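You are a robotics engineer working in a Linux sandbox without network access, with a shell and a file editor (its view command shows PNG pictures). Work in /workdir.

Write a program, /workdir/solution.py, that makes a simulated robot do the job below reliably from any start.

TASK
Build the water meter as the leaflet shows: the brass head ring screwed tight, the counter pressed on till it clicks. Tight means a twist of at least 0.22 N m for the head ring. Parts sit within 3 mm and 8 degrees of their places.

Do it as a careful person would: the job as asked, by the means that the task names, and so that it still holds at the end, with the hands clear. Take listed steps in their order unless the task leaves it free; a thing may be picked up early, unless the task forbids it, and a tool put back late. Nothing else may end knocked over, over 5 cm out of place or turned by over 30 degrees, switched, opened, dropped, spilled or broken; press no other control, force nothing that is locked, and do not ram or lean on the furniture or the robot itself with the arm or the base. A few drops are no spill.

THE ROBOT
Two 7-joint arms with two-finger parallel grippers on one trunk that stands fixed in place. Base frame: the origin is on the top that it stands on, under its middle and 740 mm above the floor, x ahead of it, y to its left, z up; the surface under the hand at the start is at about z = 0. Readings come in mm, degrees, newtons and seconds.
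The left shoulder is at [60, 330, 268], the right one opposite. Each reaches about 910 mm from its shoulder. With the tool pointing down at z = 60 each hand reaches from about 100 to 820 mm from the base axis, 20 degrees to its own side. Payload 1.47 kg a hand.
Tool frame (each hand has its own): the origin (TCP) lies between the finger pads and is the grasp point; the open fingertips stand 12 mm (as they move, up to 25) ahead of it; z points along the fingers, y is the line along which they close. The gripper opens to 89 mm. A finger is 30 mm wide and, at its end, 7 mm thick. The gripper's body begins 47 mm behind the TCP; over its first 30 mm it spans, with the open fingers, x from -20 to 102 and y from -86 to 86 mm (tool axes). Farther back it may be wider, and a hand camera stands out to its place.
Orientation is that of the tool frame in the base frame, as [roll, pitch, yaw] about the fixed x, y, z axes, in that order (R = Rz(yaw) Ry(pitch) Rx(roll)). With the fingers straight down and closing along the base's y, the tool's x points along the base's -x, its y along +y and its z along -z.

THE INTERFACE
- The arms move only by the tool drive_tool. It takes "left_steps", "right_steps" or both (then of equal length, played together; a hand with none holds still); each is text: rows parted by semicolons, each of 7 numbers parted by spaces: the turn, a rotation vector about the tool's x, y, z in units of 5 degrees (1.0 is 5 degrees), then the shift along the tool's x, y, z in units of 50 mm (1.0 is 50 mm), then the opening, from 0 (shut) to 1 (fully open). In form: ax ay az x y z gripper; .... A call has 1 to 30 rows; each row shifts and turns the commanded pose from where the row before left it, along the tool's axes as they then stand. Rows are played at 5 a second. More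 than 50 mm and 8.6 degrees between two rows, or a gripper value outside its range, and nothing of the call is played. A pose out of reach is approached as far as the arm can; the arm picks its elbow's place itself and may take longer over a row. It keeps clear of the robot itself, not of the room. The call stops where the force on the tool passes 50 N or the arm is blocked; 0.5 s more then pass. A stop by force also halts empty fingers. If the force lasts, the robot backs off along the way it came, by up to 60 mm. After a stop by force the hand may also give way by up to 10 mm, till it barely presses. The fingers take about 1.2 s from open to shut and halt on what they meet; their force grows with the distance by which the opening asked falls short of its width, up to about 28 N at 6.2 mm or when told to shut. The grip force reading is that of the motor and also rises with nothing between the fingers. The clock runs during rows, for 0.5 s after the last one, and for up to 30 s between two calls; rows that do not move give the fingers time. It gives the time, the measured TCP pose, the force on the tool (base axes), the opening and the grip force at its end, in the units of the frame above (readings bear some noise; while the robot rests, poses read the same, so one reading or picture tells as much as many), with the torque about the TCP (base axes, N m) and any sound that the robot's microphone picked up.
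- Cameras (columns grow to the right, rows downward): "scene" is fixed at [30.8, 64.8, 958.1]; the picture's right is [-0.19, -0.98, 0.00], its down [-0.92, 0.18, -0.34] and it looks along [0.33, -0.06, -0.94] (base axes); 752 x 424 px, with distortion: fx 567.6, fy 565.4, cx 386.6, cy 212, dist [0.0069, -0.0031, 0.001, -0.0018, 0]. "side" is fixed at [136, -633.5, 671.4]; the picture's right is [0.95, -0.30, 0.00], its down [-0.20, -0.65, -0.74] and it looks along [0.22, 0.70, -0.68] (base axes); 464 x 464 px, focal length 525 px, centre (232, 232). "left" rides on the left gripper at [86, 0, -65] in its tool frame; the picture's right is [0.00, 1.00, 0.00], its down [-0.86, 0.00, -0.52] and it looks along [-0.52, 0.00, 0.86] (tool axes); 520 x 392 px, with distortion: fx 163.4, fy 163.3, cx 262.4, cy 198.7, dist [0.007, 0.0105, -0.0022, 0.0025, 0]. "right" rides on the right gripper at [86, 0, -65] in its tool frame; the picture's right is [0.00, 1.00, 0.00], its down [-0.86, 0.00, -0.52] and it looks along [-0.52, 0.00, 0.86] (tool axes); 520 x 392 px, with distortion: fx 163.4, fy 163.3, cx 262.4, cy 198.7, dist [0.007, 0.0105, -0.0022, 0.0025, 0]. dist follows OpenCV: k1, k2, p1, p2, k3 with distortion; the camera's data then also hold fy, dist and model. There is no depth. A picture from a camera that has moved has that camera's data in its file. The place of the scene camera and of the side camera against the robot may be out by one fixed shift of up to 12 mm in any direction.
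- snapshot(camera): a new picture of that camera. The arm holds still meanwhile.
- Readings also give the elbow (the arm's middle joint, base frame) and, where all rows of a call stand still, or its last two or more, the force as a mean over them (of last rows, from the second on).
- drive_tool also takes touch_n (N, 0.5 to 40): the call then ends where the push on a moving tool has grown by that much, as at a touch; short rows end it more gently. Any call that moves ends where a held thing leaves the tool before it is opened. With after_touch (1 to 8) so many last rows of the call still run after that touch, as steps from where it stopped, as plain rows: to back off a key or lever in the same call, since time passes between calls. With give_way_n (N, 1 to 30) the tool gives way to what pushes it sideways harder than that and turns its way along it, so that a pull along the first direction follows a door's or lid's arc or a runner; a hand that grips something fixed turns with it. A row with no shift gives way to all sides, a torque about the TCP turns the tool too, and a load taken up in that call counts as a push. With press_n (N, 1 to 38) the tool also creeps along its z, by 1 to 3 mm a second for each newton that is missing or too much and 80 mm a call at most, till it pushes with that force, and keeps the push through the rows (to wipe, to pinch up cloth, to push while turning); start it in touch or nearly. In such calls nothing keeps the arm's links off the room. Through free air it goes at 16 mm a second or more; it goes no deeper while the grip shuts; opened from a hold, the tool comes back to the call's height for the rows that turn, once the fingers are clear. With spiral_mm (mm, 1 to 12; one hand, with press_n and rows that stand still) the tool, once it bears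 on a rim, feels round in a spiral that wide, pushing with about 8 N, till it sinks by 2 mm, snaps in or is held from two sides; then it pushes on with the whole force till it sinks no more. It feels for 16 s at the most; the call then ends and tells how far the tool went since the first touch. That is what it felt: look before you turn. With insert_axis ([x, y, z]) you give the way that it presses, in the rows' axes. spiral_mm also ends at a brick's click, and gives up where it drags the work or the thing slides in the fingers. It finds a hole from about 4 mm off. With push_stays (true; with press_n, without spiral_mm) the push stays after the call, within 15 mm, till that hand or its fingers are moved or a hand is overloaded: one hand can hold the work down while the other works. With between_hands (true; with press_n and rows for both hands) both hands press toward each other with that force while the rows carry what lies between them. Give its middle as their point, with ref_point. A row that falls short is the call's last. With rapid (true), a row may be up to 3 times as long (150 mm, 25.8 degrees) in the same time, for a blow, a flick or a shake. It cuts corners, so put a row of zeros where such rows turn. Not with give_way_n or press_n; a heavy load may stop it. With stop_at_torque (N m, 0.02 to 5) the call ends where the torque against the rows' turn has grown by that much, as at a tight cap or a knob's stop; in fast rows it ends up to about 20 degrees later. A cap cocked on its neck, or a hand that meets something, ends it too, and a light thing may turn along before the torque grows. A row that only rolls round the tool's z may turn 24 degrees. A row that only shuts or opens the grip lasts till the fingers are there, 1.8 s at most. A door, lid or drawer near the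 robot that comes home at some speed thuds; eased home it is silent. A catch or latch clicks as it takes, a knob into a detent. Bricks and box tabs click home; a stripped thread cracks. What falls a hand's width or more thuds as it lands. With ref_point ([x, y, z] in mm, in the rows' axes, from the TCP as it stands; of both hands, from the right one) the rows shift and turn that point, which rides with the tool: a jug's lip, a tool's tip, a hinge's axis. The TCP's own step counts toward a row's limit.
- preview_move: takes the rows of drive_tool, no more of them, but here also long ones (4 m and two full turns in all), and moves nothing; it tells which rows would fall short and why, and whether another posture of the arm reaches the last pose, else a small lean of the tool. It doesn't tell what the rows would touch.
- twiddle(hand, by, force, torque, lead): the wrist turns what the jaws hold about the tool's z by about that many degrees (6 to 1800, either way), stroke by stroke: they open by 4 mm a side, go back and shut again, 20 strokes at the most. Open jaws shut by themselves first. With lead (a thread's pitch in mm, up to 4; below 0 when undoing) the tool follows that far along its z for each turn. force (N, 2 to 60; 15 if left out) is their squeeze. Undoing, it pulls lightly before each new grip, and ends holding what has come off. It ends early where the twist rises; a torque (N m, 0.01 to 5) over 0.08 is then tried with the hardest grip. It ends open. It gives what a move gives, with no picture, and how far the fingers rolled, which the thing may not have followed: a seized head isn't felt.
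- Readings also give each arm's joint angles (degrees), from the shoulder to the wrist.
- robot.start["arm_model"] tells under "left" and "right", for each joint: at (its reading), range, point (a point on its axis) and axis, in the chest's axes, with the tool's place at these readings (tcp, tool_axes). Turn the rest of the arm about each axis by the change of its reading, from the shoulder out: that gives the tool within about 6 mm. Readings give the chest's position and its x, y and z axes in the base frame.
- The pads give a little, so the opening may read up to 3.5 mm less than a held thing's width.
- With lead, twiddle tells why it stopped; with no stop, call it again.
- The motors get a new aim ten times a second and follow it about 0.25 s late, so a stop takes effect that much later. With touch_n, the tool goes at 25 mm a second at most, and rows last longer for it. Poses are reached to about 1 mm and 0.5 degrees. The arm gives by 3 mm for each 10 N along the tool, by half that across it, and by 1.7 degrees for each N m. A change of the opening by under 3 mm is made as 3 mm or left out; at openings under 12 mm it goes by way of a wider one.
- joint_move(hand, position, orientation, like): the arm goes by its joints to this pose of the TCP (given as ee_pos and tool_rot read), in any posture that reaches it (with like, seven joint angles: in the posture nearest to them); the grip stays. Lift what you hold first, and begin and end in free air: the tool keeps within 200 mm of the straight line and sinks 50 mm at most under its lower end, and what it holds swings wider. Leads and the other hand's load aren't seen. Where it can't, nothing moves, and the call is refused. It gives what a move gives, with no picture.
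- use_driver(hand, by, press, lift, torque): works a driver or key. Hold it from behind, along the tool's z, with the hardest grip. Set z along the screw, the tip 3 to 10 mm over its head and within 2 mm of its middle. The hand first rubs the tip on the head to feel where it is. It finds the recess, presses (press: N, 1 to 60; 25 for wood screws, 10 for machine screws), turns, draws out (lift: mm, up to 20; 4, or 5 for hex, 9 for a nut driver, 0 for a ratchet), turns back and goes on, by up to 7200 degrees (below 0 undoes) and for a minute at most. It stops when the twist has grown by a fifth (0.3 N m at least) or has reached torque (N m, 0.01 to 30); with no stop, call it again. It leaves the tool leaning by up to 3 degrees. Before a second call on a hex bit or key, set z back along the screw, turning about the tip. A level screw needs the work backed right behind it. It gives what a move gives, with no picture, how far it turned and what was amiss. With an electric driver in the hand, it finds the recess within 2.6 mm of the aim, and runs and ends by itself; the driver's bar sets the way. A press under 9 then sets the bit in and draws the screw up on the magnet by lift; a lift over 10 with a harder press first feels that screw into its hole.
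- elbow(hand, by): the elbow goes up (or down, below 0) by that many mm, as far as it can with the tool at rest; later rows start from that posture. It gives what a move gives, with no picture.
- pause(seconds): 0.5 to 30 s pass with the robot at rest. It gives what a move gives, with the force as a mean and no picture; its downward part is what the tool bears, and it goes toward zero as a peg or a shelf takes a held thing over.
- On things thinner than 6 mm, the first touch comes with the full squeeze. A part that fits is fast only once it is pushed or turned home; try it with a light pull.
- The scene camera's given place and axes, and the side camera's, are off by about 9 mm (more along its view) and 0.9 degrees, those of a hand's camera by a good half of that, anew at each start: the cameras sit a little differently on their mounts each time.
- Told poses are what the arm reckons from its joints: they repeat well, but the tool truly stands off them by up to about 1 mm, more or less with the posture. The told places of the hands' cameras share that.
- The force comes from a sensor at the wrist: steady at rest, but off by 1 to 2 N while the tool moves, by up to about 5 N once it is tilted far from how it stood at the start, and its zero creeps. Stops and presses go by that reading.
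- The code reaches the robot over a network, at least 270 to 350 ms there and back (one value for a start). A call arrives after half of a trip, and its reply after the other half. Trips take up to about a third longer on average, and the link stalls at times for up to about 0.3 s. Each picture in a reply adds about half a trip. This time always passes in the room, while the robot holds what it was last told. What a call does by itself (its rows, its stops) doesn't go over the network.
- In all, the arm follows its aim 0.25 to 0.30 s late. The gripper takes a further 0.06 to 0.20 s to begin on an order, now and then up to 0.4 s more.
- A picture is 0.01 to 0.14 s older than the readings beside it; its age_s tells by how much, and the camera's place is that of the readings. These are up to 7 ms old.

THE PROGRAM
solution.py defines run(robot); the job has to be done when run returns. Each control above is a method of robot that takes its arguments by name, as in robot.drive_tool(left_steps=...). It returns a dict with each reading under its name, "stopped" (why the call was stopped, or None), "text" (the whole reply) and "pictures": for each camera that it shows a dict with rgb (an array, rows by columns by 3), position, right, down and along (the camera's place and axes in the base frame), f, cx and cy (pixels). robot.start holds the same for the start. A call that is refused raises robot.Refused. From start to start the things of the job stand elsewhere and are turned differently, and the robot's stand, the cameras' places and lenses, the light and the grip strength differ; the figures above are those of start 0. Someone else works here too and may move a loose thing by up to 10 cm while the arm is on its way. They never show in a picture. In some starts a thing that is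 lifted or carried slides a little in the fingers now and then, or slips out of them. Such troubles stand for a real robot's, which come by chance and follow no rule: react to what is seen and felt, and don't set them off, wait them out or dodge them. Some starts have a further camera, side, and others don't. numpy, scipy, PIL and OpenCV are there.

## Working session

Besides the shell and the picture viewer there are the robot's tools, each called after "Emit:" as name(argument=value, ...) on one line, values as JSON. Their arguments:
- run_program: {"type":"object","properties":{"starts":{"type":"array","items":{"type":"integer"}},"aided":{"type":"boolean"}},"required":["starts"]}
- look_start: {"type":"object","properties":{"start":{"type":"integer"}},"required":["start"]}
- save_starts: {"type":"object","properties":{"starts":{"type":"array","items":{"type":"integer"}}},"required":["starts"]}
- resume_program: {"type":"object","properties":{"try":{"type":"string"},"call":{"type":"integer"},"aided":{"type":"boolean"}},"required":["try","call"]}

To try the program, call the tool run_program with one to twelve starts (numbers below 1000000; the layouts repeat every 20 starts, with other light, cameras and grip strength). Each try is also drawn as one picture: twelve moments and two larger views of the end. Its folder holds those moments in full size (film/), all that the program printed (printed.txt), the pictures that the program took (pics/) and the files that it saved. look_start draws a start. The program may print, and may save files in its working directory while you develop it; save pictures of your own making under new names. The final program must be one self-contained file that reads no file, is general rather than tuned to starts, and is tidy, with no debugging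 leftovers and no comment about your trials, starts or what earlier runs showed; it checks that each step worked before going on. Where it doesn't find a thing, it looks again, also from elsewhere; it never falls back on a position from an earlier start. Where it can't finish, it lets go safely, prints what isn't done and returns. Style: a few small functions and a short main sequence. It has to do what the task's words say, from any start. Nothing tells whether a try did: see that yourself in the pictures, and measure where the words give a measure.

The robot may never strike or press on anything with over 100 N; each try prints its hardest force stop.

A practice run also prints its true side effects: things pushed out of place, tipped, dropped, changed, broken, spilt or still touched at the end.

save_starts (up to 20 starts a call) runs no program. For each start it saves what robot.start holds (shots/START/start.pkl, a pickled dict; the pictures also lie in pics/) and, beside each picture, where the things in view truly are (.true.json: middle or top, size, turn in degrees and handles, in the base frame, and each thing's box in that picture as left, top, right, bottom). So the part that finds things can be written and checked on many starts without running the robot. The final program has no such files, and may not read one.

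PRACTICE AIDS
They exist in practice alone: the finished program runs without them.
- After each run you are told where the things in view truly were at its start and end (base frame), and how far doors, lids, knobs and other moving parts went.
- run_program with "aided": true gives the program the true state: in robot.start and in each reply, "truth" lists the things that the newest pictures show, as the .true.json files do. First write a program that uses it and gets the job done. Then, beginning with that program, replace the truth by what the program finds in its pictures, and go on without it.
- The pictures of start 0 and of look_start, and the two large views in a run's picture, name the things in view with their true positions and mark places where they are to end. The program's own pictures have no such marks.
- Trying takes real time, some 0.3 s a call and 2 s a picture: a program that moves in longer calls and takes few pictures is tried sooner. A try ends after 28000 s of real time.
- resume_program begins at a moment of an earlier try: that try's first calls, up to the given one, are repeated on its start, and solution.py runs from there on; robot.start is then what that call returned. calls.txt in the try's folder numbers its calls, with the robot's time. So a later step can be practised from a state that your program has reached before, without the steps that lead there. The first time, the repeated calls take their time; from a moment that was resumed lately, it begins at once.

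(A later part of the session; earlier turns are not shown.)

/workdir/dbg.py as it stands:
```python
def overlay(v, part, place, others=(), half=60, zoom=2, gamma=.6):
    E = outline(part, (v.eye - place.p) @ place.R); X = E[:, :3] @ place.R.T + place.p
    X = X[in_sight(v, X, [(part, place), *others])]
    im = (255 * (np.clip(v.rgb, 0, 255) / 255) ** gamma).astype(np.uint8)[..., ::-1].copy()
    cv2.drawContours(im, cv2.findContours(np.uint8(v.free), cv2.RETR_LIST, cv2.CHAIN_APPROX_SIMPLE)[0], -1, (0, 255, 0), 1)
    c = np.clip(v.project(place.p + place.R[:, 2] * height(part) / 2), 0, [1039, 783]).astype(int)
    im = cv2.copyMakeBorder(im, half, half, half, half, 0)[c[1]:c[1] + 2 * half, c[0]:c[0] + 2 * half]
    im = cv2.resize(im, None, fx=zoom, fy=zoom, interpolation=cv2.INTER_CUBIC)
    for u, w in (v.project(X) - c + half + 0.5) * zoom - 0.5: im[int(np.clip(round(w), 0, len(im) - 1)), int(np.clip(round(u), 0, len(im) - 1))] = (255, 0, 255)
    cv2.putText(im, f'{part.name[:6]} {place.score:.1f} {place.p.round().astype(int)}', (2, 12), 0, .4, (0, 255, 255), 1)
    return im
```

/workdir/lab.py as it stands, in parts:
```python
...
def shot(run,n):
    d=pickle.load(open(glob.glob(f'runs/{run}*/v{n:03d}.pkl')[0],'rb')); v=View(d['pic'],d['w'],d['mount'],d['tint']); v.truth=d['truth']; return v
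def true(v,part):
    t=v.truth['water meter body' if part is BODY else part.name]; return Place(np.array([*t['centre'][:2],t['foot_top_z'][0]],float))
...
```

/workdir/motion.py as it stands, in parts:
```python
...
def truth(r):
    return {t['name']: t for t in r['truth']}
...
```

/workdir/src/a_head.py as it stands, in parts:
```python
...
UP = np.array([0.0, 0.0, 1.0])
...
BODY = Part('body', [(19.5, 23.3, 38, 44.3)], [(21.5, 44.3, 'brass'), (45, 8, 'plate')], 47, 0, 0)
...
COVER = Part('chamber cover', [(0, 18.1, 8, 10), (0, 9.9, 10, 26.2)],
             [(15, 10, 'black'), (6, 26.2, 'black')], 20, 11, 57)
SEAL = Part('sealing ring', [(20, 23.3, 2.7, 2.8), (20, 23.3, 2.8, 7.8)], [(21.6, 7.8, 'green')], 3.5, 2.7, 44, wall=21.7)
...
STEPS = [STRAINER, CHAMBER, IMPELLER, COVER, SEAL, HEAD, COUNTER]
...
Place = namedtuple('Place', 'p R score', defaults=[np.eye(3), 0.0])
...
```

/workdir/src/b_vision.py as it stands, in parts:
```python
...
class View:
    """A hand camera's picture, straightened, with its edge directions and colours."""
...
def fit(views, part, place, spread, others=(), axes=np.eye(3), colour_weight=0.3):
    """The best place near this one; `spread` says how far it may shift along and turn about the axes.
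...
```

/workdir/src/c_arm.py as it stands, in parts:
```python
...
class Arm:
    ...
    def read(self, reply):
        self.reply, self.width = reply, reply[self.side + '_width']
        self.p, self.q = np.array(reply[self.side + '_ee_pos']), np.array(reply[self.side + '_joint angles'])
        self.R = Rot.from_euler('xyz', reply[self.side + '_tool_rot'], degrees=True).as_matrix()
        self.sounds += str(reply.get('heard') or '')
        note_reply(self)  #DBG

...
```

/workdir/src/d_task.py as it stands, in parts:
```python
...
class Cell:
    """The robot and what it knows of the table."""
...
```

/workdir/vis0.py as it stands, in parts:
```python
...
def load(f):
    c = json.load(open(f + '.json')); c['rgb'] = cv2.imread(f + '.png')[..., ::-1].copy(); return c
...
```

```bash
cd /workdir; cat lab.py; ls runs/054_start11/pics | tail -12; cat tmp/extra.py | cut -c1-200 | head -3; grep -n -A12 'mark build seal' runs/053*/log.txt | cut -c1-220
```

```text
import pickle,time,sys,glob
exec(''.join(open(f).read() for f in ('src/a_head.py','src/b_vision.py','src/c_arm.py','src/d_task.py','dbg.py')))
from mont import mont
np.set_printoptions(suppress=True,precision=2,linewidth=200)
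def shot(run,n):
    d=pickle.load(open(glob.glob(f'runs/{run}*/v{n:03d}.pkl')[0],'rb')); v=View(d['pic'],d['w'],d['mount'],d['tint']); v.truth=d['truth']; return v
def true(v,part):
    t=v.truth['water meter body' if part is BODY else part.name]; return Place(np.array([*t['centre'][:2],t['foot_top_z'][0]],float))
def bgr(v): return np.uint8(np.clip(v.rgb,0,255))[...,::-1].copy()
def note_reply(a): pass
log=print
318_right.json
318_right.png
327_right.json
327_right.png
333_right.json
333_right.png
342_right.json
342_right.png
347_right.json
347_right.png
357_right.json
357_right.png
STATE = pickle.loads(b'\x80\x04\x95\xe6\x05\x00\x00\x00\x00\x00\x00}\x94(\x8c\x05clock\x94G@r\x96fffff\x8c\x05front\x94\x8c\x16numpy._core.multiarray\x94\x8c\x06scalar\x94\x93\x94\x8c\x05numpy\x94\x8c
def run(robot):
    cell = restore(robot, STATE); part = SEAL
1:== mark build sealing ring 400.1
2-v001 find   sealing r  q 2.32 p [ 160.6 -327.5    3. ] t 0 err [-0.4  0.5 -2.1] tt 0
3-approach right tried 6 trouble 793.0 3190.0 price 426.0 [-0.37  0.44 -0.82] [ 13.5   21.7  -23.53] room [31.79]
4-v003 level  sealing r  q 2.34 p [ 161.  -327.9    5. ] t 0 err [-0.   0.1 -0.1] tt 0 [2.53 2.22] 1.0
5-down [0.3 0.1 1.7] 
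6-STUCK the fingers met something on the way to the sealing ring
7:== mark build sealing ring 436.2
8-v004 seated sealing r  q 0.05 p [265.4 -74.1  44.7] t 0 err [104.4 253.9  39.6] tt 0 green 0.0
9-v005 find   sealing r  q 2.38 p [ 161.7 -327.8    5. ] t 0 err [ 0.7  0.2 -0.1] tt 0
10-approach right tried 10 trouble 1059.0 3286.0 price 699.0 [-0.44 -0.37 -0.82] [ 13.5  -21.7  -23.53] room [75.41]
11-v007 level  sealing r  q 2.15 p [ 160.9 -328.3    5.6] t 0 err [-0.1 -0.3  0.5] tt 0 [2.47 1.8 ] 1.01
12-down [ 0.1 -0.6  1.2] 
13-v008 level  sealing r  q 1.95 p [ 160.8 -328.3    6. ] t 0 err [-0.2 -0.3  0.9] tt 0 [2.49 1.8  1.58] 1.01
14-== mark grip sealing ring 472.4
15-v009 same   sealing r  q 0.86 p [287.4 -98.4  99. ] t 0 err [0.4 0.6 8.8] tt 22
16-v009 slid   sealing r  q 1.15 p [289.2 -98.4  86.8] t 4 err [ 2.   0.8 -3.3] tt 22
17-v009 meter  body       q 1.78 p [265.3 -72.9   0. ] t 0 err [-1.7 -0.9  0. ] tt 0
18-v010 same   sealing r  q 1.30 p [282.8 -98.3  99.1] t 1 err [-0.2 -0.3 -3. ] tt 22
19-v010 slid   sealing r  q 1.75 p [284.  -96.1  84.4] t 7 err [  1.3   1.6 -17.8] tt 22
--
38:== mark build sealing ring 528.6
39-v013 seated sealing r  q 0.09 p [266.7 -71.3  43.2] t 0 err [100.7 266.7  38.1] tt 0 green 0.0
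40-v014 find   sealing r  q 2.33 p [ 164.9 -337.4    3. ] t 0 err [-1.1  0.6 -2.1] tt 0
41-approach right tried 10 trouble 1134.0 3895.0 price 755.0 [-0.27  0.32 -0.91] [ 13.5   21.7  -23.53] room [88.11]
42-v016 level  sealing r  q 2.28 p [ 165.1 -337.5    5.7] t 0 err [-0.9  0.5  0.6] tt 0 [2.46 2.24] 1.03
43-down [-0.  -0.4 -0.6] 
44-v017 level  sealing r  q 2.06 p [ 165.2 -337.6    6.6] t 0 err [-0.8  0.4  1.5] tt 0 [2.51 2.26 1.47] 1.03
45-== mark grip sealing ring 569.4
46-v018 same   sealing r  q 2.21 p [ 264.2 -108.9   98.9] t 0 err [-0.8 -1.  -0.2] tt 5
47-v018 slid   sealing r  q 2.35 p [ 264.3 -109.    99.9] t 4 err [-0.7 -0.7  0.8] tt 5
48-v018 meter  body       q 1.12 p [266.8 -71.7   0. ] t 0 err [-0.2  0.3  0. ] tt 0
49-== mark lower sealing ring 582.6
50-   miss 20.5
--
57:== mark build sealing ring 594.0
58-v020 seated sealing r  q 0.53 p [269.8 -68.7  48.5] t 0 err [  0.8   0.3 -11.6] tt 33 green 0.28
59-v021 find   sealing r  q 0.02 p [ 160.8 -324.1    6.6] t 0 err [-108.2 -255.1  -53.5] tt 33
60-mount left [ 1.27 -0.31  3.76 -0.32  0.14  0.04] [0.01 0.01]
61-mount right [ 2.11  0.69 -5.6  -0.45 -0.05 -0.17] [0.03 0.03]
62-v022 find   sealing r  q 0.85 p [303.2 -65.2   3. ] t 0 err [ 34.2   3.8 -57.1] tt 33
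63-approach left tried 11 trouble 1185.0 4165.0 price 823.0 [-0.37 -0.21 -0.91] [ 13.5   21.7  -23.53] room [107.14]
64-v024 level  sealing r  q 0.52 p [295.7 -70.5  -4.5] t 0 err [ 26.7  -0.5 -64.6] tt 31 [1.25 0.78] 1.84
65-v024 tilted sealing r  q 0.95 p [289.6 -69.6  -4.4] t 18 err [ 21.8   0.6 -64.7] tt 31
66-STUCK the sealing ring has moved
67:== mark build sealing ring 696.8
68-v025 seated sealing r  q 1.53 p [269.1 -72.5  48.5] t 0 err [  0.1  -2.5 -11.6] tt 30 green 0.06
69-== mark fasten sealing ring 703.0
70-== mark build head ring 703.0
71-v026 find   head ring  q 2.45 p [ 241.2 -223.7    3. ] t 0 err [-1.8  0.3 -1.9] tt 0
72-approach right tried 1 trouble 579.0 1888.0 price 129.0 [-0. -0. -1.] [ -0.    -0.   -21.78] room [80.08]
73-v028 level  head ring  q 2.17 p [ 241.3 -224.3    4.8] t 0 err [-1.7 -0.3 -0.1] tt 0 [2.1  2.28] 1.08
74-down [-0.7  0.4  0.1] 
75-v029 level  head ring  q 2.26 p [ 241.7 -224.     5.5] t 0 err [-1.3 -0.   0.6] tt 0 [2.08 2.22 2.57] 1.01
76-== mark grip head ring 734.3
77-v030 same   head ring  q 2.82 p [235.  -97.4  98.6] t 0 err [-1.  -0.4  0.7] tt 0
78-v030 slid   head ring  q 3.16 p [235.  -97.4  98.2] t 2 err [-1.5 -0.7  0.3] tt 0
79-v030 meter  body       q 0.87 p [266.4 -72.2   0. ] t 0 err [-0.6 -0.2  0. ] tt 0
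```

```bash
cd /workdir; cat > tu.py <<'E'
exec(open('lab.py').read())
class C: pass
for f in sorted(glob.glob('runs/0[345]*/v*.pkl')):
    d=pickle.load(open(f,'rb')); t=d['truth']
    if 'chamber cover' not in t or t['chamber cover']['centre'][2]!=70 or 'water meter body' not in t: continue
    s=t.get('sealing ring')
    if not s or s['centre'][2]<85 or s['centre'][2]>130: continue
    v=View(d['pic'],d['w'],d['mount'],d['tint']); v.truth=t
    c=C(); c.built=[BODY]+STEPS[:4]; c.centre=true(v,BODY).p*[1,1,0]
    meter,pl=Cell.meter(c); ring=[(SEAL,Place(np.array(s['centre'])-UP*3.9))]
    m=fit([v],meter,pl,[2,2,0,0,0],ring); k=fit([v],COVER,Place(m.p+UP*57),[1,1,0,0,0],ring)
    ct=true(v,COVER).p
    print(f[5:],'cover-body true',(ct-c.centre)[:2],'meter-cover',(m.p-ct)[:2].round(1),'%.2f'%m.score,'coverfit-cover',(k.p-ct)[:2].round(1),'%.2f'%k.score,'w',d['w'])
E
python tu.py
```

```text
032_start11/v042.pkl cover-body true [-1. -1.] meter-cover [3.1 2.7] 0.00 coverfit-cover [3.5 2.4] 0.00 w 21.6
032_start11/v043.pkl cover-body true [-1. -1.] meter-cover [0.9 1.1] 1.35 coverfit-cover [-0.6  0.2] 1.47 w 21.6
032_start2/v038.pkl cover-body true [2. 1.] meter-cover [-2.3 -1.6] 1.40 coverfit-cover [-1.2  0.1] 1.67 w 21.6
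032_start2/v039.pkl cover-body true [2. 1.] meter-cover [-0.6 -0.6] 1.35 coverfit-cover [-0.3 -0.6] 1.92 w 21.6
033_start11/v032.pkl cover-body true [0. 0.] meter-cover [-0.5  0.2] 1.07 coverfit-cover [-0.9  0.3] 1.33 w 21.3
033_start9/v034.pkl cover-body true [0. 1.] meter-cover [ 0.3 -1.8] 1.40 coverfit-cover [ 0.1 -0.6] 1.83 w 21.7
040_start11/v001.pkl cover-body true [0. 0.] meter-cover [-0.7  0. ] 1.04 coverfit-cover [-1.5  0.2] 1.07 w 21.6
040_start11/v002.pkl cover-body true [0. 0.] meter-cover [-1.   0.1] 1.02 coverfit-cover [-1.2  0.2] 1.11 w 25.2
041_start11/v005.pkl cover-body true [0. 0.] meter-cover [ 2.4 -0.8] 0.00 coverfit-cover [ 1.5 -1.9] 0.00 w 3.6
041_start11/v006.pkl cover-body true [0. 0.] meter-cover [-1.1 -0.2] 1.28 coverfit-cover [-1.1  0. ] 1.56 w 3.6
053_start5/v009.pkl cover-body true [-1. -1.] meter-cover [-0.7  0.1] 1.77 coverfit-cover [-0.6  0.1] 2.19 w 4.0
053_start5/v010.pkl cover-body true [-1. -1.] meter-cover [-0.6  0.1] 1.82 coverfit-cover [-0.7  0.3] 2.10 w 3.7
053_start5/v011.pkl cover-body true [-1. -1.] meter-cover [-1.2  0.7] 1.79 coverfit-cover [-1.3  0.7] 2.23 w 3.7
053_start5/v012.pkl cover-body true [-1. -1.] meter-cover [-1.4  0.7] 1.76 coverfit-cover [-1.5  0.7] 2.14 w 3.7
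053_start5/v018.pkl cover-body true [-1. -1.] meter-cover [0.8 1.3] 1.07 coverfit-cover [2.2 2.7] 1.26 w 4.0
```

```bash
cd /workdir; cat > tv.py <<'E'
exec(open('lab.py').read())
ims=[]
for run,n in (('053',18),('053',9),('041',6),('033_start9',34)):
    v=shot(run,n); s=v.truth['sealing ring']; ring=[(SEAL,Place(np.array(s['centre'])-UP*3.9))]
    ct=true(v,COVER); k=fit([v],COVER,ct,[1.2,1.2,0,0,0],ring)
    print(k.p-ct.p,k.score,v.eye-ct.p)
    ims.append(np.vstack([overlay(v,COVER,p,ring,half=70,zoom=2.6) for p in (ct,k)]))
cv2.imwrite('tmp/a.png',np.hstack(ims))
E
python tv.py
```

```text
[ 2.46  2.7  -0.  ] 1.2765621094779331 [ 22.03  16.39 173.58]
[-0.62  0.09 -0.  ] 2.194205013566776 [-11.91 -13.2  182.99]
[-1.1  -0.07 -0.  ] 1.5847446810220511 [  7.03  30.31 158.41]
[ 0.14 -0.59 -0.  ] 1.8253355409502208 [-67.4  -22.89 102.28]
```

View /workdir/tmp/a.png

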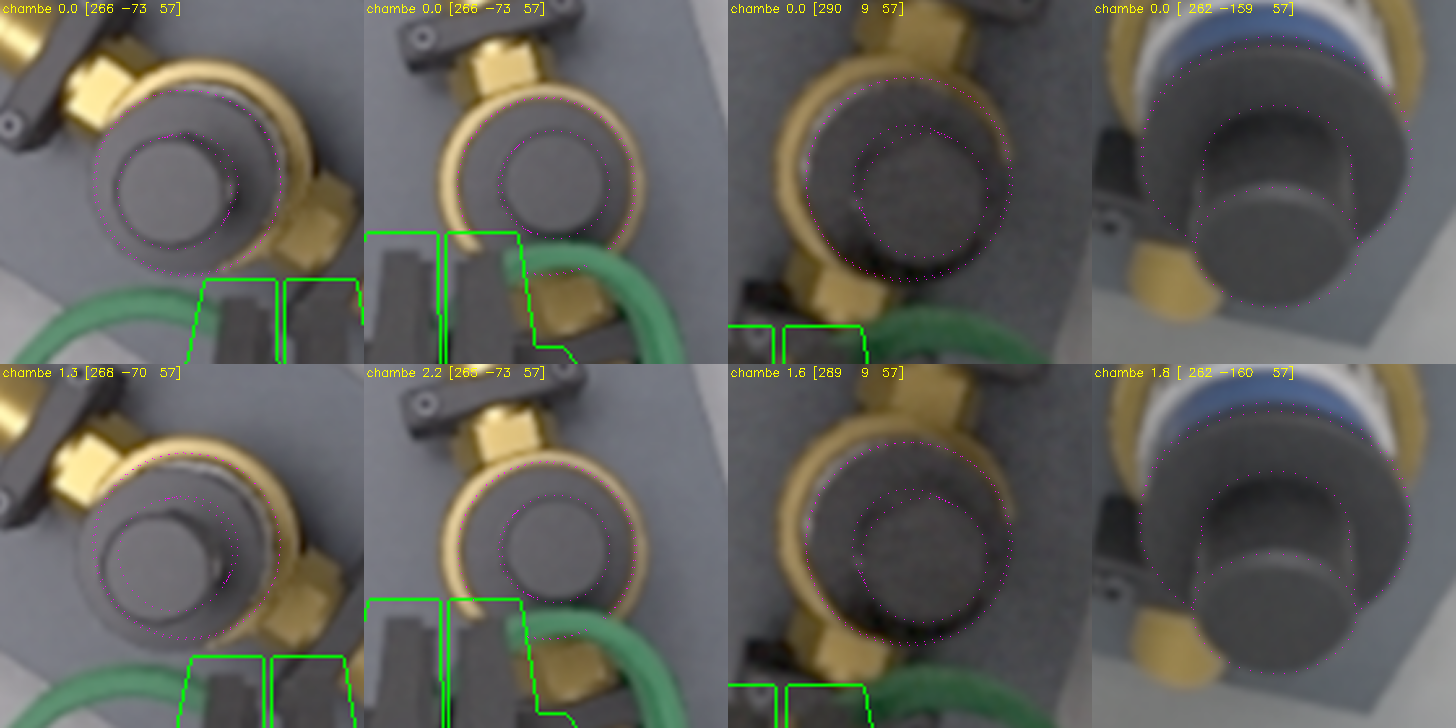

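```bash
cd /workdir; cat > tu.py <<'E'
exec(open('lab.py').read())
class C: pass
STUB=COVER._replace(tubes=COVER.tubes[1:])
for f in sorted(glob.glob('runs/0[345]*/v*.pkl')):
    d=pickle.load(open(f,'rb')); t=d['truth']
    if 'chamber cover' not in t or t['chamber cover']['centre'][2]!=70 or 'water meter body' not in t: continue
    s=t.get('sealing ring')
    v=View(d['pic'],d['w'],d['mount'],d['tint']); v.truth=t
    c=C(); c.built=[BODY]+STEPS[:4]; c.centre=true(v,BODY).p*[1,1,0]
    if np.hypot(*(v.tcp-c.centre)[:2])>70: continue
    meter,pl=Cell.meter(c); ring=[(SEAL,Place(np.array(s['centre'])-UP*3.9))] if s else []
    m=fit([v],meter,pl,[2,2,0,0,0],ring)
    if m.score<.5: continue
    st=fit([v],STUB,Place(m.p+UP*57),[1.3,1.3,0,0,0],ring)
    k=fit([v],COVER,st,[.3,.3,0,0,0],ring)
    ct=true(v,COVER).p
    print(f[5:-4],'c-b',(ct-c.centre)[:2],'meter',(m.p-ct)[:2].round(1),'%.2f'%m.score,'stub',(st.p-ct)[:2].round(1),'%.2f'%st.score,'then',(k.p-ct)[:2].round(1),'%.2f'%k.score,'view %.0f'%np.degrees(np.arctan2(np.hypot(*(v.eye-ct)[:2]),v.eye[2]-80)))
E
python tu.py
```

```text
032_start11/v037 c-b [-1. -1.] meter [0.3 1.4] 1.31 stub [0.4 2.8] 0.99 then [0.1 1.9] 1.49 view 19
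032_start11/v043 c-b [-1. -1.] meter [0.9 1.1] 1.35 stub [-0.6  0.2] 1.32 then [-0.5  0.5] 1.40 view 27
032_start11/v044 c-b [-1. -1.] meter [0.2 0.6] 0.76 stub [-0.6 -0.7] 0.78 then [-0.6  0.2] 1.01 view 35
032_start11/v050 c-b [-1. -1.] meter [0.1 1.4] 0.92 stub [-0.6 -2.5] 0.99 then [-0.5 -1.7] 0.64 view 25
032_start11/v052 c-b [0. 0.] meter [-0.   0.2] 0.63 stub [-0.1  0. ] 1.08 then [-0.2  0.1] 0.62 view 38
032_start11/v054 c-b [0. 0.] meter [1.  5.7] 0.51 stub [-0.3  1.8] 0.49 then [-0.4  0.9] 0.50 view 41
032_start11/v055 c-b [0. 0.] meter [-2.  -1.9] 0.53 stub [-0.7 -0.4] 0.90 then [-0.8 -0.8] 0.52 view 27
032_start2/v033 c-b [2. 1.] meter [-1.2 -1.2] 1.27 stub [ 0.5 -0. ] 1.03 then [ 0.2 -0.9] 1.48 view 21
032_start2/v039 c-b [2. 1.] meter [-0.6 -0.6] 1.35 stub [-0.  -0.7] 1.71 then [-0.3 -0.6] 1.92 view 21
032_start2/v040 c-b [2. 1.] meter [-1.  -1.1] 1.14 stub [-0.4 -0.9] 1.36 then [-0.  -0.1] 1.32 view 31
032_start2/v046 c-b [2. 1.] meter [-0.3 -0.3] 1.24 stub [ 0.6 -0.1] 1.28 then [-0.3 -0.5] 1.64 view 20
032_start2/v048 c-b [1. 0.] meter [2.3 2.4] 0.53 stub [-0.2  0.8] 1.18 then [-0.2  0.8] 0.66 view 28
032_start2/v052 c-b [1. 0.] meter [-0.9  1.8] 0.54 stub [-0.7  1.1] 0.99 then [-0.7  0.6] 0.61 view 33
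032_start2/v054 c-b [1. 0.] meter [-0.8  4.5] 0.54 stub [-1.2  0.7] 0.96 then [-1.2  0.6] 0.58 view 34
032_start9/v030 c-b [ 0. -2.] meter [0.4 1. ] 1.71 stub [0.  4.9] 0.78 then [0.1 4. ] 0.88 view 7
033_start11/v027 c-b [0. 0.] meter [0.1 0.6] 1.21 stub [-0.2  0.8] 1.64 then [0.2 0.7] 1.56 view 34
033_start11/v032 c-b [0. 0.] meter [-0.5  0.3] 1.07 stub [0.  0.3] 1.03 then [-0.7  0.4] 1.30 view 27
033_start11/v033 c-b [0. 1.] meter [-1.8 -0.9] 0.80 stub [-0.7 -0.6] 0.88 then [-1.1 -0.2] 0.74 view 34
033_start11/v038 c-b [0. 1.] meter [-0.8 -0.5] 0.87 stub [-0.5 -0.3] 1.24 then [-0.5  0.5] 1.17 view 24
033_start11/v039 c-b [0. 1.] meter [-0.5  0.1] 0.70 stub [-0.5 -0.2] 1.15 then [-0.7  0.6] 1.18 view 24
033_start11/v040 c-b [-1.  2.] meter [-1.  -0.9] 0.67 stub [-0.9 -0.8] 1.14 then [-1.3  0.1] 1.09 view 24
033_start11/v041 c-b [-1.  1.] meter [-1.3 -0.1] 0.63 stub [-1.1  0.1] 1.17 then [-1.8  0.4] 1.00 view 24
033_start11/v042 c-b [-1.  2.] meter [ 0.2 -2.6] 0.65 stub [-0.8 -0.5] 0.90 then [-0.6 -1.2] 0.56 view 41
033_start11/v043 c-b [0. 0.] meter [-1.  6.] 0.51 stub [-0.3  2.1] 0.66 then [-0.3  1.2] 0.53 view 35
033_start5/v032 c-b [-1.  0.] meter [1.5 0.9] 1.61 stub [1.3 0.8] 1.91 then [0.7 0.4] 1.64 view 33
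033_start9/v029 c-b [0. 1.] meter [-0.3  0.3] 1.47 stub [0.9 2.2] 0.99 then [0.  1.3] 1.50 view 17
033_start9/v034 c-b [0. 1.] meter [ 0.3 -1.8] 1.40 stub [-0.2 -0.7] 1.56 then [ 0.1 -0.6] 1.82 view 42
033_start9/v035 c-b [0. 0.] meter [ 0.8 -0.9] 1.05 stub [0.9 0.5] 1.25 then [ 0.6 -0. ] 1.25 view 46
033_start9/v040 c-b [0. 0.] meter [ 0.  -0.3] 1.34 stub [0.2 0. ] 1.52 then [-0.4 -0.7] 1.28 view 23
033_start9/v041 c-b [ 1. -2.] meter [0.1 0.8] 1.20 stub [ 2.7 -0. ] 1.04 then [ 1.8 -0.9] 1.09 view 24
033_start9/v042 c-b [ 1. -2.] meter [-0.4  1.2] 1.06 stub [ 0.8 -0.5] 1.18 then [ 0.5 -0.7] 1.30 view 22
033_start9/v043 c-b [ 0. -2.] meter [-0.4  0.8] 1.09 stub [-0.3 -1.3] 1.36 then [-0.2 -1.3] 1.32 view 22
033_start9/v052 c-b [ 0. -2.] meter [0.8 0.8] 1.06 stub [ 0.  -0.9] 1.06 then [-0.1 -1.2] 1.10 view 24
033_start9/v053 c-b [ 0. -2.] meter [ 0.7 -0.7] 1.29 stub [ 1.3 -0.4] 1.12 then [ 0.7 -0.9] 1.33 view 23
033_start9/v054 c-b [ 0. -3.] meter [ 0.3 -0.2] 1.18 stub [3.6 1.5] 1.16 then [2.7 0.8] 0.92 view 24
033_start9/v055 c-b [ 0. -3.] meter [ 0.1 -0.4] 1.23 stub [4. 1.] 1.40 then [3.1 0.6] 0.89 view 18
039_start11/v001 c-b [0. 1.] meter [-0.6 -0.6] 0.82 stub [-1.3  0.1] 1.03 then [-1.7  0. ] 0.79 view 38
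039_start11/v002 c-b [0. 0.] meter [-2.6  0.4] 0.78 stub [-1.5  0.6] 1.16 then [-1.8  0.5] 0.88 view 37
039_start11/v003 c-b [0. 0.] meter [-0.9  0.3] 1.16 stub [-0.9  0.6] 1.20 then [-1.2  1.3] 0.84 view 39
039_start11/v004 c-b [0. 0.] meter [-0.8  0.4] 1.16 stub [-0.8  0.8] 1.16 then [-0.4  1.5] 0.86 view 38
040_start11/v001 c-b [0. 0.] meter [-0.7  0. ] 1.04 stub [-3.  -0.2] 1.04 then [-2.1  0.4] 0.83 view 47
040_start11/v002 c-b [0. 0.] meter [-0.9  0.1] 1.02 stub [-1.4  0.3] 1.30 then [-1.5  0.1] 1.07 view 47
040_start11/v003 c-b [ 0. -2.] meter [-0.5  1.6] 0.81 stub [-0.8  0.4] 0.98 then [-1.   0.4] 0.84 view 47
040_start11/v004 c-b [ 0. -2.] meter [-0.3  1.7] 0.77 stub [-0.7  0.5] 1.18 then [-0.9  0.4] 0.96 view 47
040_start11/v005 c-b [ 0. -2.] meter [-0.2  1.6] 0.74 stub [-0.8  0.5] 1.22 then [-1.1  0.3] 0.96 view 47
040_start11/v006 c-b [ 0. -2.] meter [-0.3  1.7] 0.75 stub [-0.7  0.5] 1.26 then [-0.9  0.4] 0.97 view 47
040_start11/v007 c-b [ 0. -2.] meter [-0.5  1.7] 0.74 stub [-0.8  0.5] 1.37 then [-1.   0.5] 1.00 view 47
040_start11/v008 c-b [ 0. -2.] meter [-0.9  0.7] 0.71 stub [-0.9  0.5] 1.32 then [-1.4  0.5] 0.92 view 47
040_start11/v009 c-b [ 0. -2.] meter [-0.8  1.6] 0.78 stub [-0.8  0.6] 1.35 then [-1.2  0.7] 0.93 view 47
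041_start11/v006 c-b [0. 0.] meter [-1.1 -0.2] 1.28 stub [-1.1 -3.1] 0.89 then [-1.4 -2.2] 0.94 view 13
041_start11/v007 c-b [0. 0.] meter [-0.6 -0.2] 0.84 stub [ 3.3 -1.7] 0.56 then [ 3.2 -1.7] 0.62 view 30
041_start11/v008 c-b [ 1. -1.] meter [-1.5 -0.7] 0.58 stub [-0.4  0.2] 0.73 then [-0.5  0.3] 0.83 view 30
041_start11/v009 c-b [ 1. -1.] meter [-1.1 -0.4] 0.73 stub [-1.2 -2.1] 0.96 then [-0.9 -1.2] 1.17 view 21
042_start11/v001 c-b [ 1. -1.] meter [-1.2  0.1] 0.88 stub [ 2.7 -2.8] 0.68 then [ 2.7 -1.9] 0.61 view 28
042_start11/v002 c-b [ 2. -2.] meter [-4.1 -0. ] 0.67 stub [-1.8 -1.7] 0.75 then [-1.7 -0.8] 0.98 view 28
042_start11/v003 c-b [ 2. -2.] meter [-2.5  1.3] 0.90 stub [-2.  -1.4] 1.07 then [-1.5 -0.5] 1.39 view 20
043_start11/v001 c-b [0. 1.] meter [-1.  -0.7] 1.00 stub [-0.6  0.3] 0.57 then [-1.3 -0.5] 0.67 view 30
043_start11/v002 c-b [0. 0.] meter [-0.3 -1.1] 0.59 stub [ 3.3 -0.1] 0.57 then [2.5 0.5] 0.79 view 31
043_start11/v003 c-b [ 1. -1.] meter [-1.8 -0.1] 0.78 stub [-2.  -1.5] 0.97 then [-1.4 -0.6] 1.18 view 21
044_start11/v001 c-b [0. 0.] meter [0.2 0.3] 0.99 stub [ 3.2 -0.8] 0.75 then [ 3.1 -1.4] 0.75 view 29
044_start11/v002 c-b [ 1. -2.] meter [-1.3  1.2] 0.79 stub [-0.3  0.1] 0.69 then [-0.5  0.2] 0.55 view 29
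044_start11/v003 c-b [ 1. -1.] meter [-1.5  0.3] 1.01 stub [-1.3 -0.7] 0.87 then [-1.6 -1.2] 0.68 view 20
045_start11/v001 c-b [0. 0.] meter [-1.6  0.2] 0.80 stub [ 2.3 -1.7] 0.46 then [ 1.4 -2.5] 0.97 view 31
045_start11/v002 c-b [ 0. -1.] meter [-0.4 -0.2] 0.55 stub [0.5 1.1] 0.65 then [1.3 0.4] 0.85 view 31
045_start11/v003 c-b [ 0. -1.] meter [-0.8  0.5] 0.89 stub [-1.  -2.3] 0.83 then [-0.7 -1.4] 1.09 view 22
046_start11/v001 c-b [ 1. -1.] meter [-2.1 -0.4] 0.89 stub [ 0.6 -2.1] 0.91 then [-0.2 -2.7] 0.66 view 10
046_start11/v002 c-b [ 1. -1.] meter [-1.6  0.4] 0.97 stub [-1.  -0.4] 1.44 then [-1.2 -0.3] 1.15 view 38
046_start11/v003 c-b [ 0. -2.] meter [0.2 1.7] 0.88 stub [-0.8  0. ] 0.83 then [-0.9  0.2] 0.88 view 49
046_start11/v005 c-b [ 1. -1.] meter [-1.5  0.7] 0.75 stub [2.4 0.3] 1.01 then [1.6 0.3] 0.80 view 11
047_start11/v001 c-b [ 1. -1.] meter [-2.1 -0.4] 0.89 stub [ 0.7 -2.2] 0.90 then [-0.1 -2.6] 0.72 view 10
047_start11/v002 c-b [ 1. -1.] meter [-1.8  0.7] 1.00 stub [-1.  -0.3] 1.46 then [-1.2 -0.2] 1.17 view 38
047_start11/v003 c-b [-1. -2.] meter [1.  1.9] 0.93 stub [0.6 1.4] 0.73 then [-0.3  0.9] 0.75 view 50
047_start11/v004 c-b [1. 0.] meter [-1.3 -0.1] 0.74 stub [-1.9  1.7] 0.93 then [-2.8  1. ] 0.95 view 12
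048_start5/v004 c-b [-1. -1.] meter [-1.1 -0.1] 1.61 stub [-1.1  1.6] 1.42 then [-1.1  0.7] 1.65 view 18
048_start5/v008 c-b [-1. -1.] meter [-1.1  0.1] 1.52 stub [-0.8  2.1] 1.26 then [-1.1  1.2] 1.46 view 18
048_start5/v012 c-b [-1. -1.] meter [-1.2 -0. ] 1.51 stub [-1.1  1.6] 1.36 then [-1.3  0.7] 1.65 view 18
048_start5/v016 c-b [-1. -1.] meter [-0.9 -0.3] 1.58 stub [-0.7  1.8] 1.23 then [-0.9  0.9] 1.46 view 18
050_start5/v002 c-b [-1. -1.] meter [-0.8  1.2] 1.41 stub [-2.2 -0.3] 1.58 then [-1.3  0.6] 2.16 view 19
050_start5/v004 c-b [-1. -1.] meter [-0.9  0.9] 1.42 stub [-2.3 -0.5] 1.60 then [-1.4  0.3] 2.17 view 19
050_start5/v006 c-b [-1. -1.] meter [-0.8  0.9] 1.42 stub [-2.1 -0.5] 1.51 then [-1.2  0.3] 2.16 view 19
050_start5/v008 c-b [-1. -1.] meter [-0.7  0.7] 1.48 stub [-2.  -0.7] 1.57 then [-1.1  0.2] 2.21 view 19
053_start5/v004 c-b [-1. -1.] meter [-1.   1.1] 1.42 stub [-2.5 -0.4] 1.61 then [-1.6  0.4] 2.10 view 19
053_start5/v009 c-b [-1. -1.] meter [-0.7  0.1] 1.77 stub [-0.6  1.3] 1.23 then [-0.6  0.4] 2.08 view 6
053_start5/v010 c-b [-1. -1.] meter [-0.6  0.1] 1.82 stub [0.9 1.9] 0.89 then [0. 1.] 1.22 view 7
053_start5/v011 c-b [-1. -1.] meter [-1.2  0.7] 1.79 stub [ 0.9 -0.6] 0.98 then [0.  0.2] 1.43 view 6
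053_start5/v012 c-b [-1. -1.] meter [-1.4  0.7] 1.76 stub [ 0. -1.] 0.97 then [-0.9 -0.1] 1.58 view 7
053_start5/v013 c-b [-1. -1.] meter [-1.2  0.8] 1.46 stub [-1.8 -1. ] 1.49 then [-1.2 -0.1] 1.85 view 18
053_start5/v018 c-b [-1. -1.] meter [0.8 1.3] 1.07 stub [-1.3  0.2] 1.51 then [-0.6  0.3] 1.30 view 10
053_start5/v019 c-b [-1.  0.] meter [2.4 0.5] 0.86 stub [-1.4  0.1] 1.25 then [-0.7  1. ] 0.88 view 10
053_start5/v020 c-b [-1.  0.] meter [1.2 0.3] 1.21 stub [0.8 1.4] 1.05 then [0.8 1. ] 0.94 view 18
053_start5/v022 c-b [-1.  0.] meter [1.3 0.6] 1.21 stub [-0.6 -1.4] 0.68 then [-0.2 -0.5] 0.56 view 39
053_start5/v023 c-b [-1.  0.] meter [3.8 0.5] 1.37 stub [ 1.6 -0.6] 1.59 then [ 2.5 -0.1] 1.01 view 8
053_start5/v024 c-b [-2. -1.] meter [3.4 2.1] 1.14 stub [ 0.6 -0.7] 1.29 then [1.4 0.2] 1.01 view 11
053_start5/v025 c-b [-2. -1.] meter [4.9 0.6] 0.84 stub [ 1.1 -0. ] 1.66 then [ 1.9 -0.7] 1.01 view 18
053_start5/v030 c-b [-2. -1.] meter [0.8 0.5] 0.81 stub [-0.1 -0. ] 2.03 then [0.2 0.1] 1.35 view 21
053_start5/v031 c-b [0. 2.] meter [3.3 0.7] 0.67 stub [-0.5 -0.1] 2.21 then [0.3 0. ] 1.19 view 20
053_start5/v032 c-b [ 1. -2.] meter [-0.1  0.3] 0.98 stub [-0.2  0.3] 1.87 then [0.2 0.1] 1.28 view 22
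053_start5/v033 c-b [2. 0.] meter [-0.3 -0.2] 0.89 stub [-0.2 -0.3] 1.92 then [-0.1 -0. ] 1.32 view 21
053_start5/v034 c-b [1. 0.] meter [-0.9  0.1] 1.10 stub [-0.2  0.5] 1.16 then [-0.3  0.3] 1.10 view 19
053_start5/v039 c-b [1. 0.] meter [-0.3  0.5] 0.87 stub [-0.2  0.5] 1.43 then [-0.2  0.6] 1.09 view 22
053_start5/v040 c-b [2. 0.] meter [-1.1  0.5] 0.87 stub [-1.   0.6] 1.55 then [-1.1  0.8] 1.10 view 22
053_start5/v041 c-b [2. 0.] meter [-0.7 -0. ] 0.87 stub [-0.7 -0.3] 1.48 then [-0.7  0.2] 1.09 view 18
053_start5/v042 c-b [1. 0.] meter [-0.9 -0.1] 1.07 stub [-0.6 -0.6] 1.60 then [-0.2 -1. ] 1.06 view 19
053_start5/v043 c-b [2. 1.] meter [-3.7  0. ] 1.03 stub [-0.2 -0.9] 0.83 then [ 0.7 -1.4] 1.03 view 19
053_start5/v048 c-b [2. 1.] meter [-1.1 -0.5] 0.92 stub [-1.  -0.4] 1.84 then [-0.1 -0.6] 1.78 view 15
053_start5/v049 c-b [0. 0.] meter [ 2.1 -0.3] 0.70 stub [-0.6 -0.3] 1.55 then [0.3 0.6] 0.58 view 14
053_start5/v050 c-b [0. 0.] meter [-4.1 -0.6] 0.58 stub [-0.2  0.3] 1.01 then [-0.2  1.1] 0.59 view 31
053_start5/v055 c-b [1. 0.] meter [-1.7  0.2] 0.67 stub [-0.3  0.7] 1.30 then [-0.2  1.1] 0.81 view 21
053_start5/v056 c-b [1. 0.] meter [ 0.3 -5.3] 0.71 stub [-2.6 -9.2] 0.39 then [-2.9 -9.5] 0.48 view 18
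```

```bash
cd /workdir; cat > tu.py <<'E'
exec(open('lab.py').read())
class C: pass
res={}
for f in sorted(glob.glob('runs/0[345]*/v*.pkl')):
    d=pickle.load(open(f,'rb')); t=d['truth']
    if 'chamber cover' not in t or t['chamber cover']['centre'][2]!=70 or 'water meter body' not in t: continue
    s=t.get('sealing ring'); h=t.get('head ring')
    if (s and 40<s['centre'][2]<85) or (h and h['centre'][2]>40) or f[5:8] in('048','050') and f[-6:-4] not in('02','04'): continue
    v=View(d['pic'],d['w'],d['mount'],d['tint']); v.truth=t
    c=C(); c.built=[BODY]+STEPS[:4]; c.centre=true(v,BODY).p*[1,1,0]
    if np.hypot(*(v.tcp-c.centre)[:2])>70: continue
    meter,pl=Cell.meter(c); ring=[(SEAL,Place(np.array(s['centre'])-UP*3.9))] if s else []
    m=fit([v],meter,pl,[2,2,0,0,0],ring)
    if m.score<.8: continue
    ct=true(v,COVER).p; st=Place(m.p+UP*57)
    out={'meter':m,'cover':fit([v],COVER,st,[1,1,0,0,0],ring)}
    for r in (15,17):
      for w in (1,2,3):
        out[f'r{r} w{w}']=fit([v],COVER._replace(colours=[(r,10,'black')]),st,[1,1,0,0,0],ring,colour_weight=w)
    for k,p in out.items(): res.setdefault(k,[]).append(np.hypot(*(p.p-ct)[:2]))
for k,e in res.items(): print(k,len(e),'rms %.2f'%np.sqrt(np.mean(np.square(e))),np.sort(e)[-5:].round(1))
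E
python tu.py
```

```text
meter 23 rms 1.24 [1.5 1.6 1.7 1.7 1.8]
cover 23 rms 1.29 [1.4 1.4 1.4 1.6 3.5]
r15 w1 23 rms 1.21 [1.4 1.5 1.6 1.7 2.2]
r15 w2 23 rms 1.32 [1.7 1.8 1.8 2.2 2.2]
r15 w3 23 rms 1.35 [1.8 1.9 2.  2.2 2.3]
r17 w1 23 rms 1.28 [1.5 1.5 1.8 2.1 2.2]
r17 w2 23 rms 1.74 [2.1 2.2 2.3 2.3 5.3]
r17 w3 23 rms 2.00 [2.3 2.5 2.9 3.3 5.3]
```

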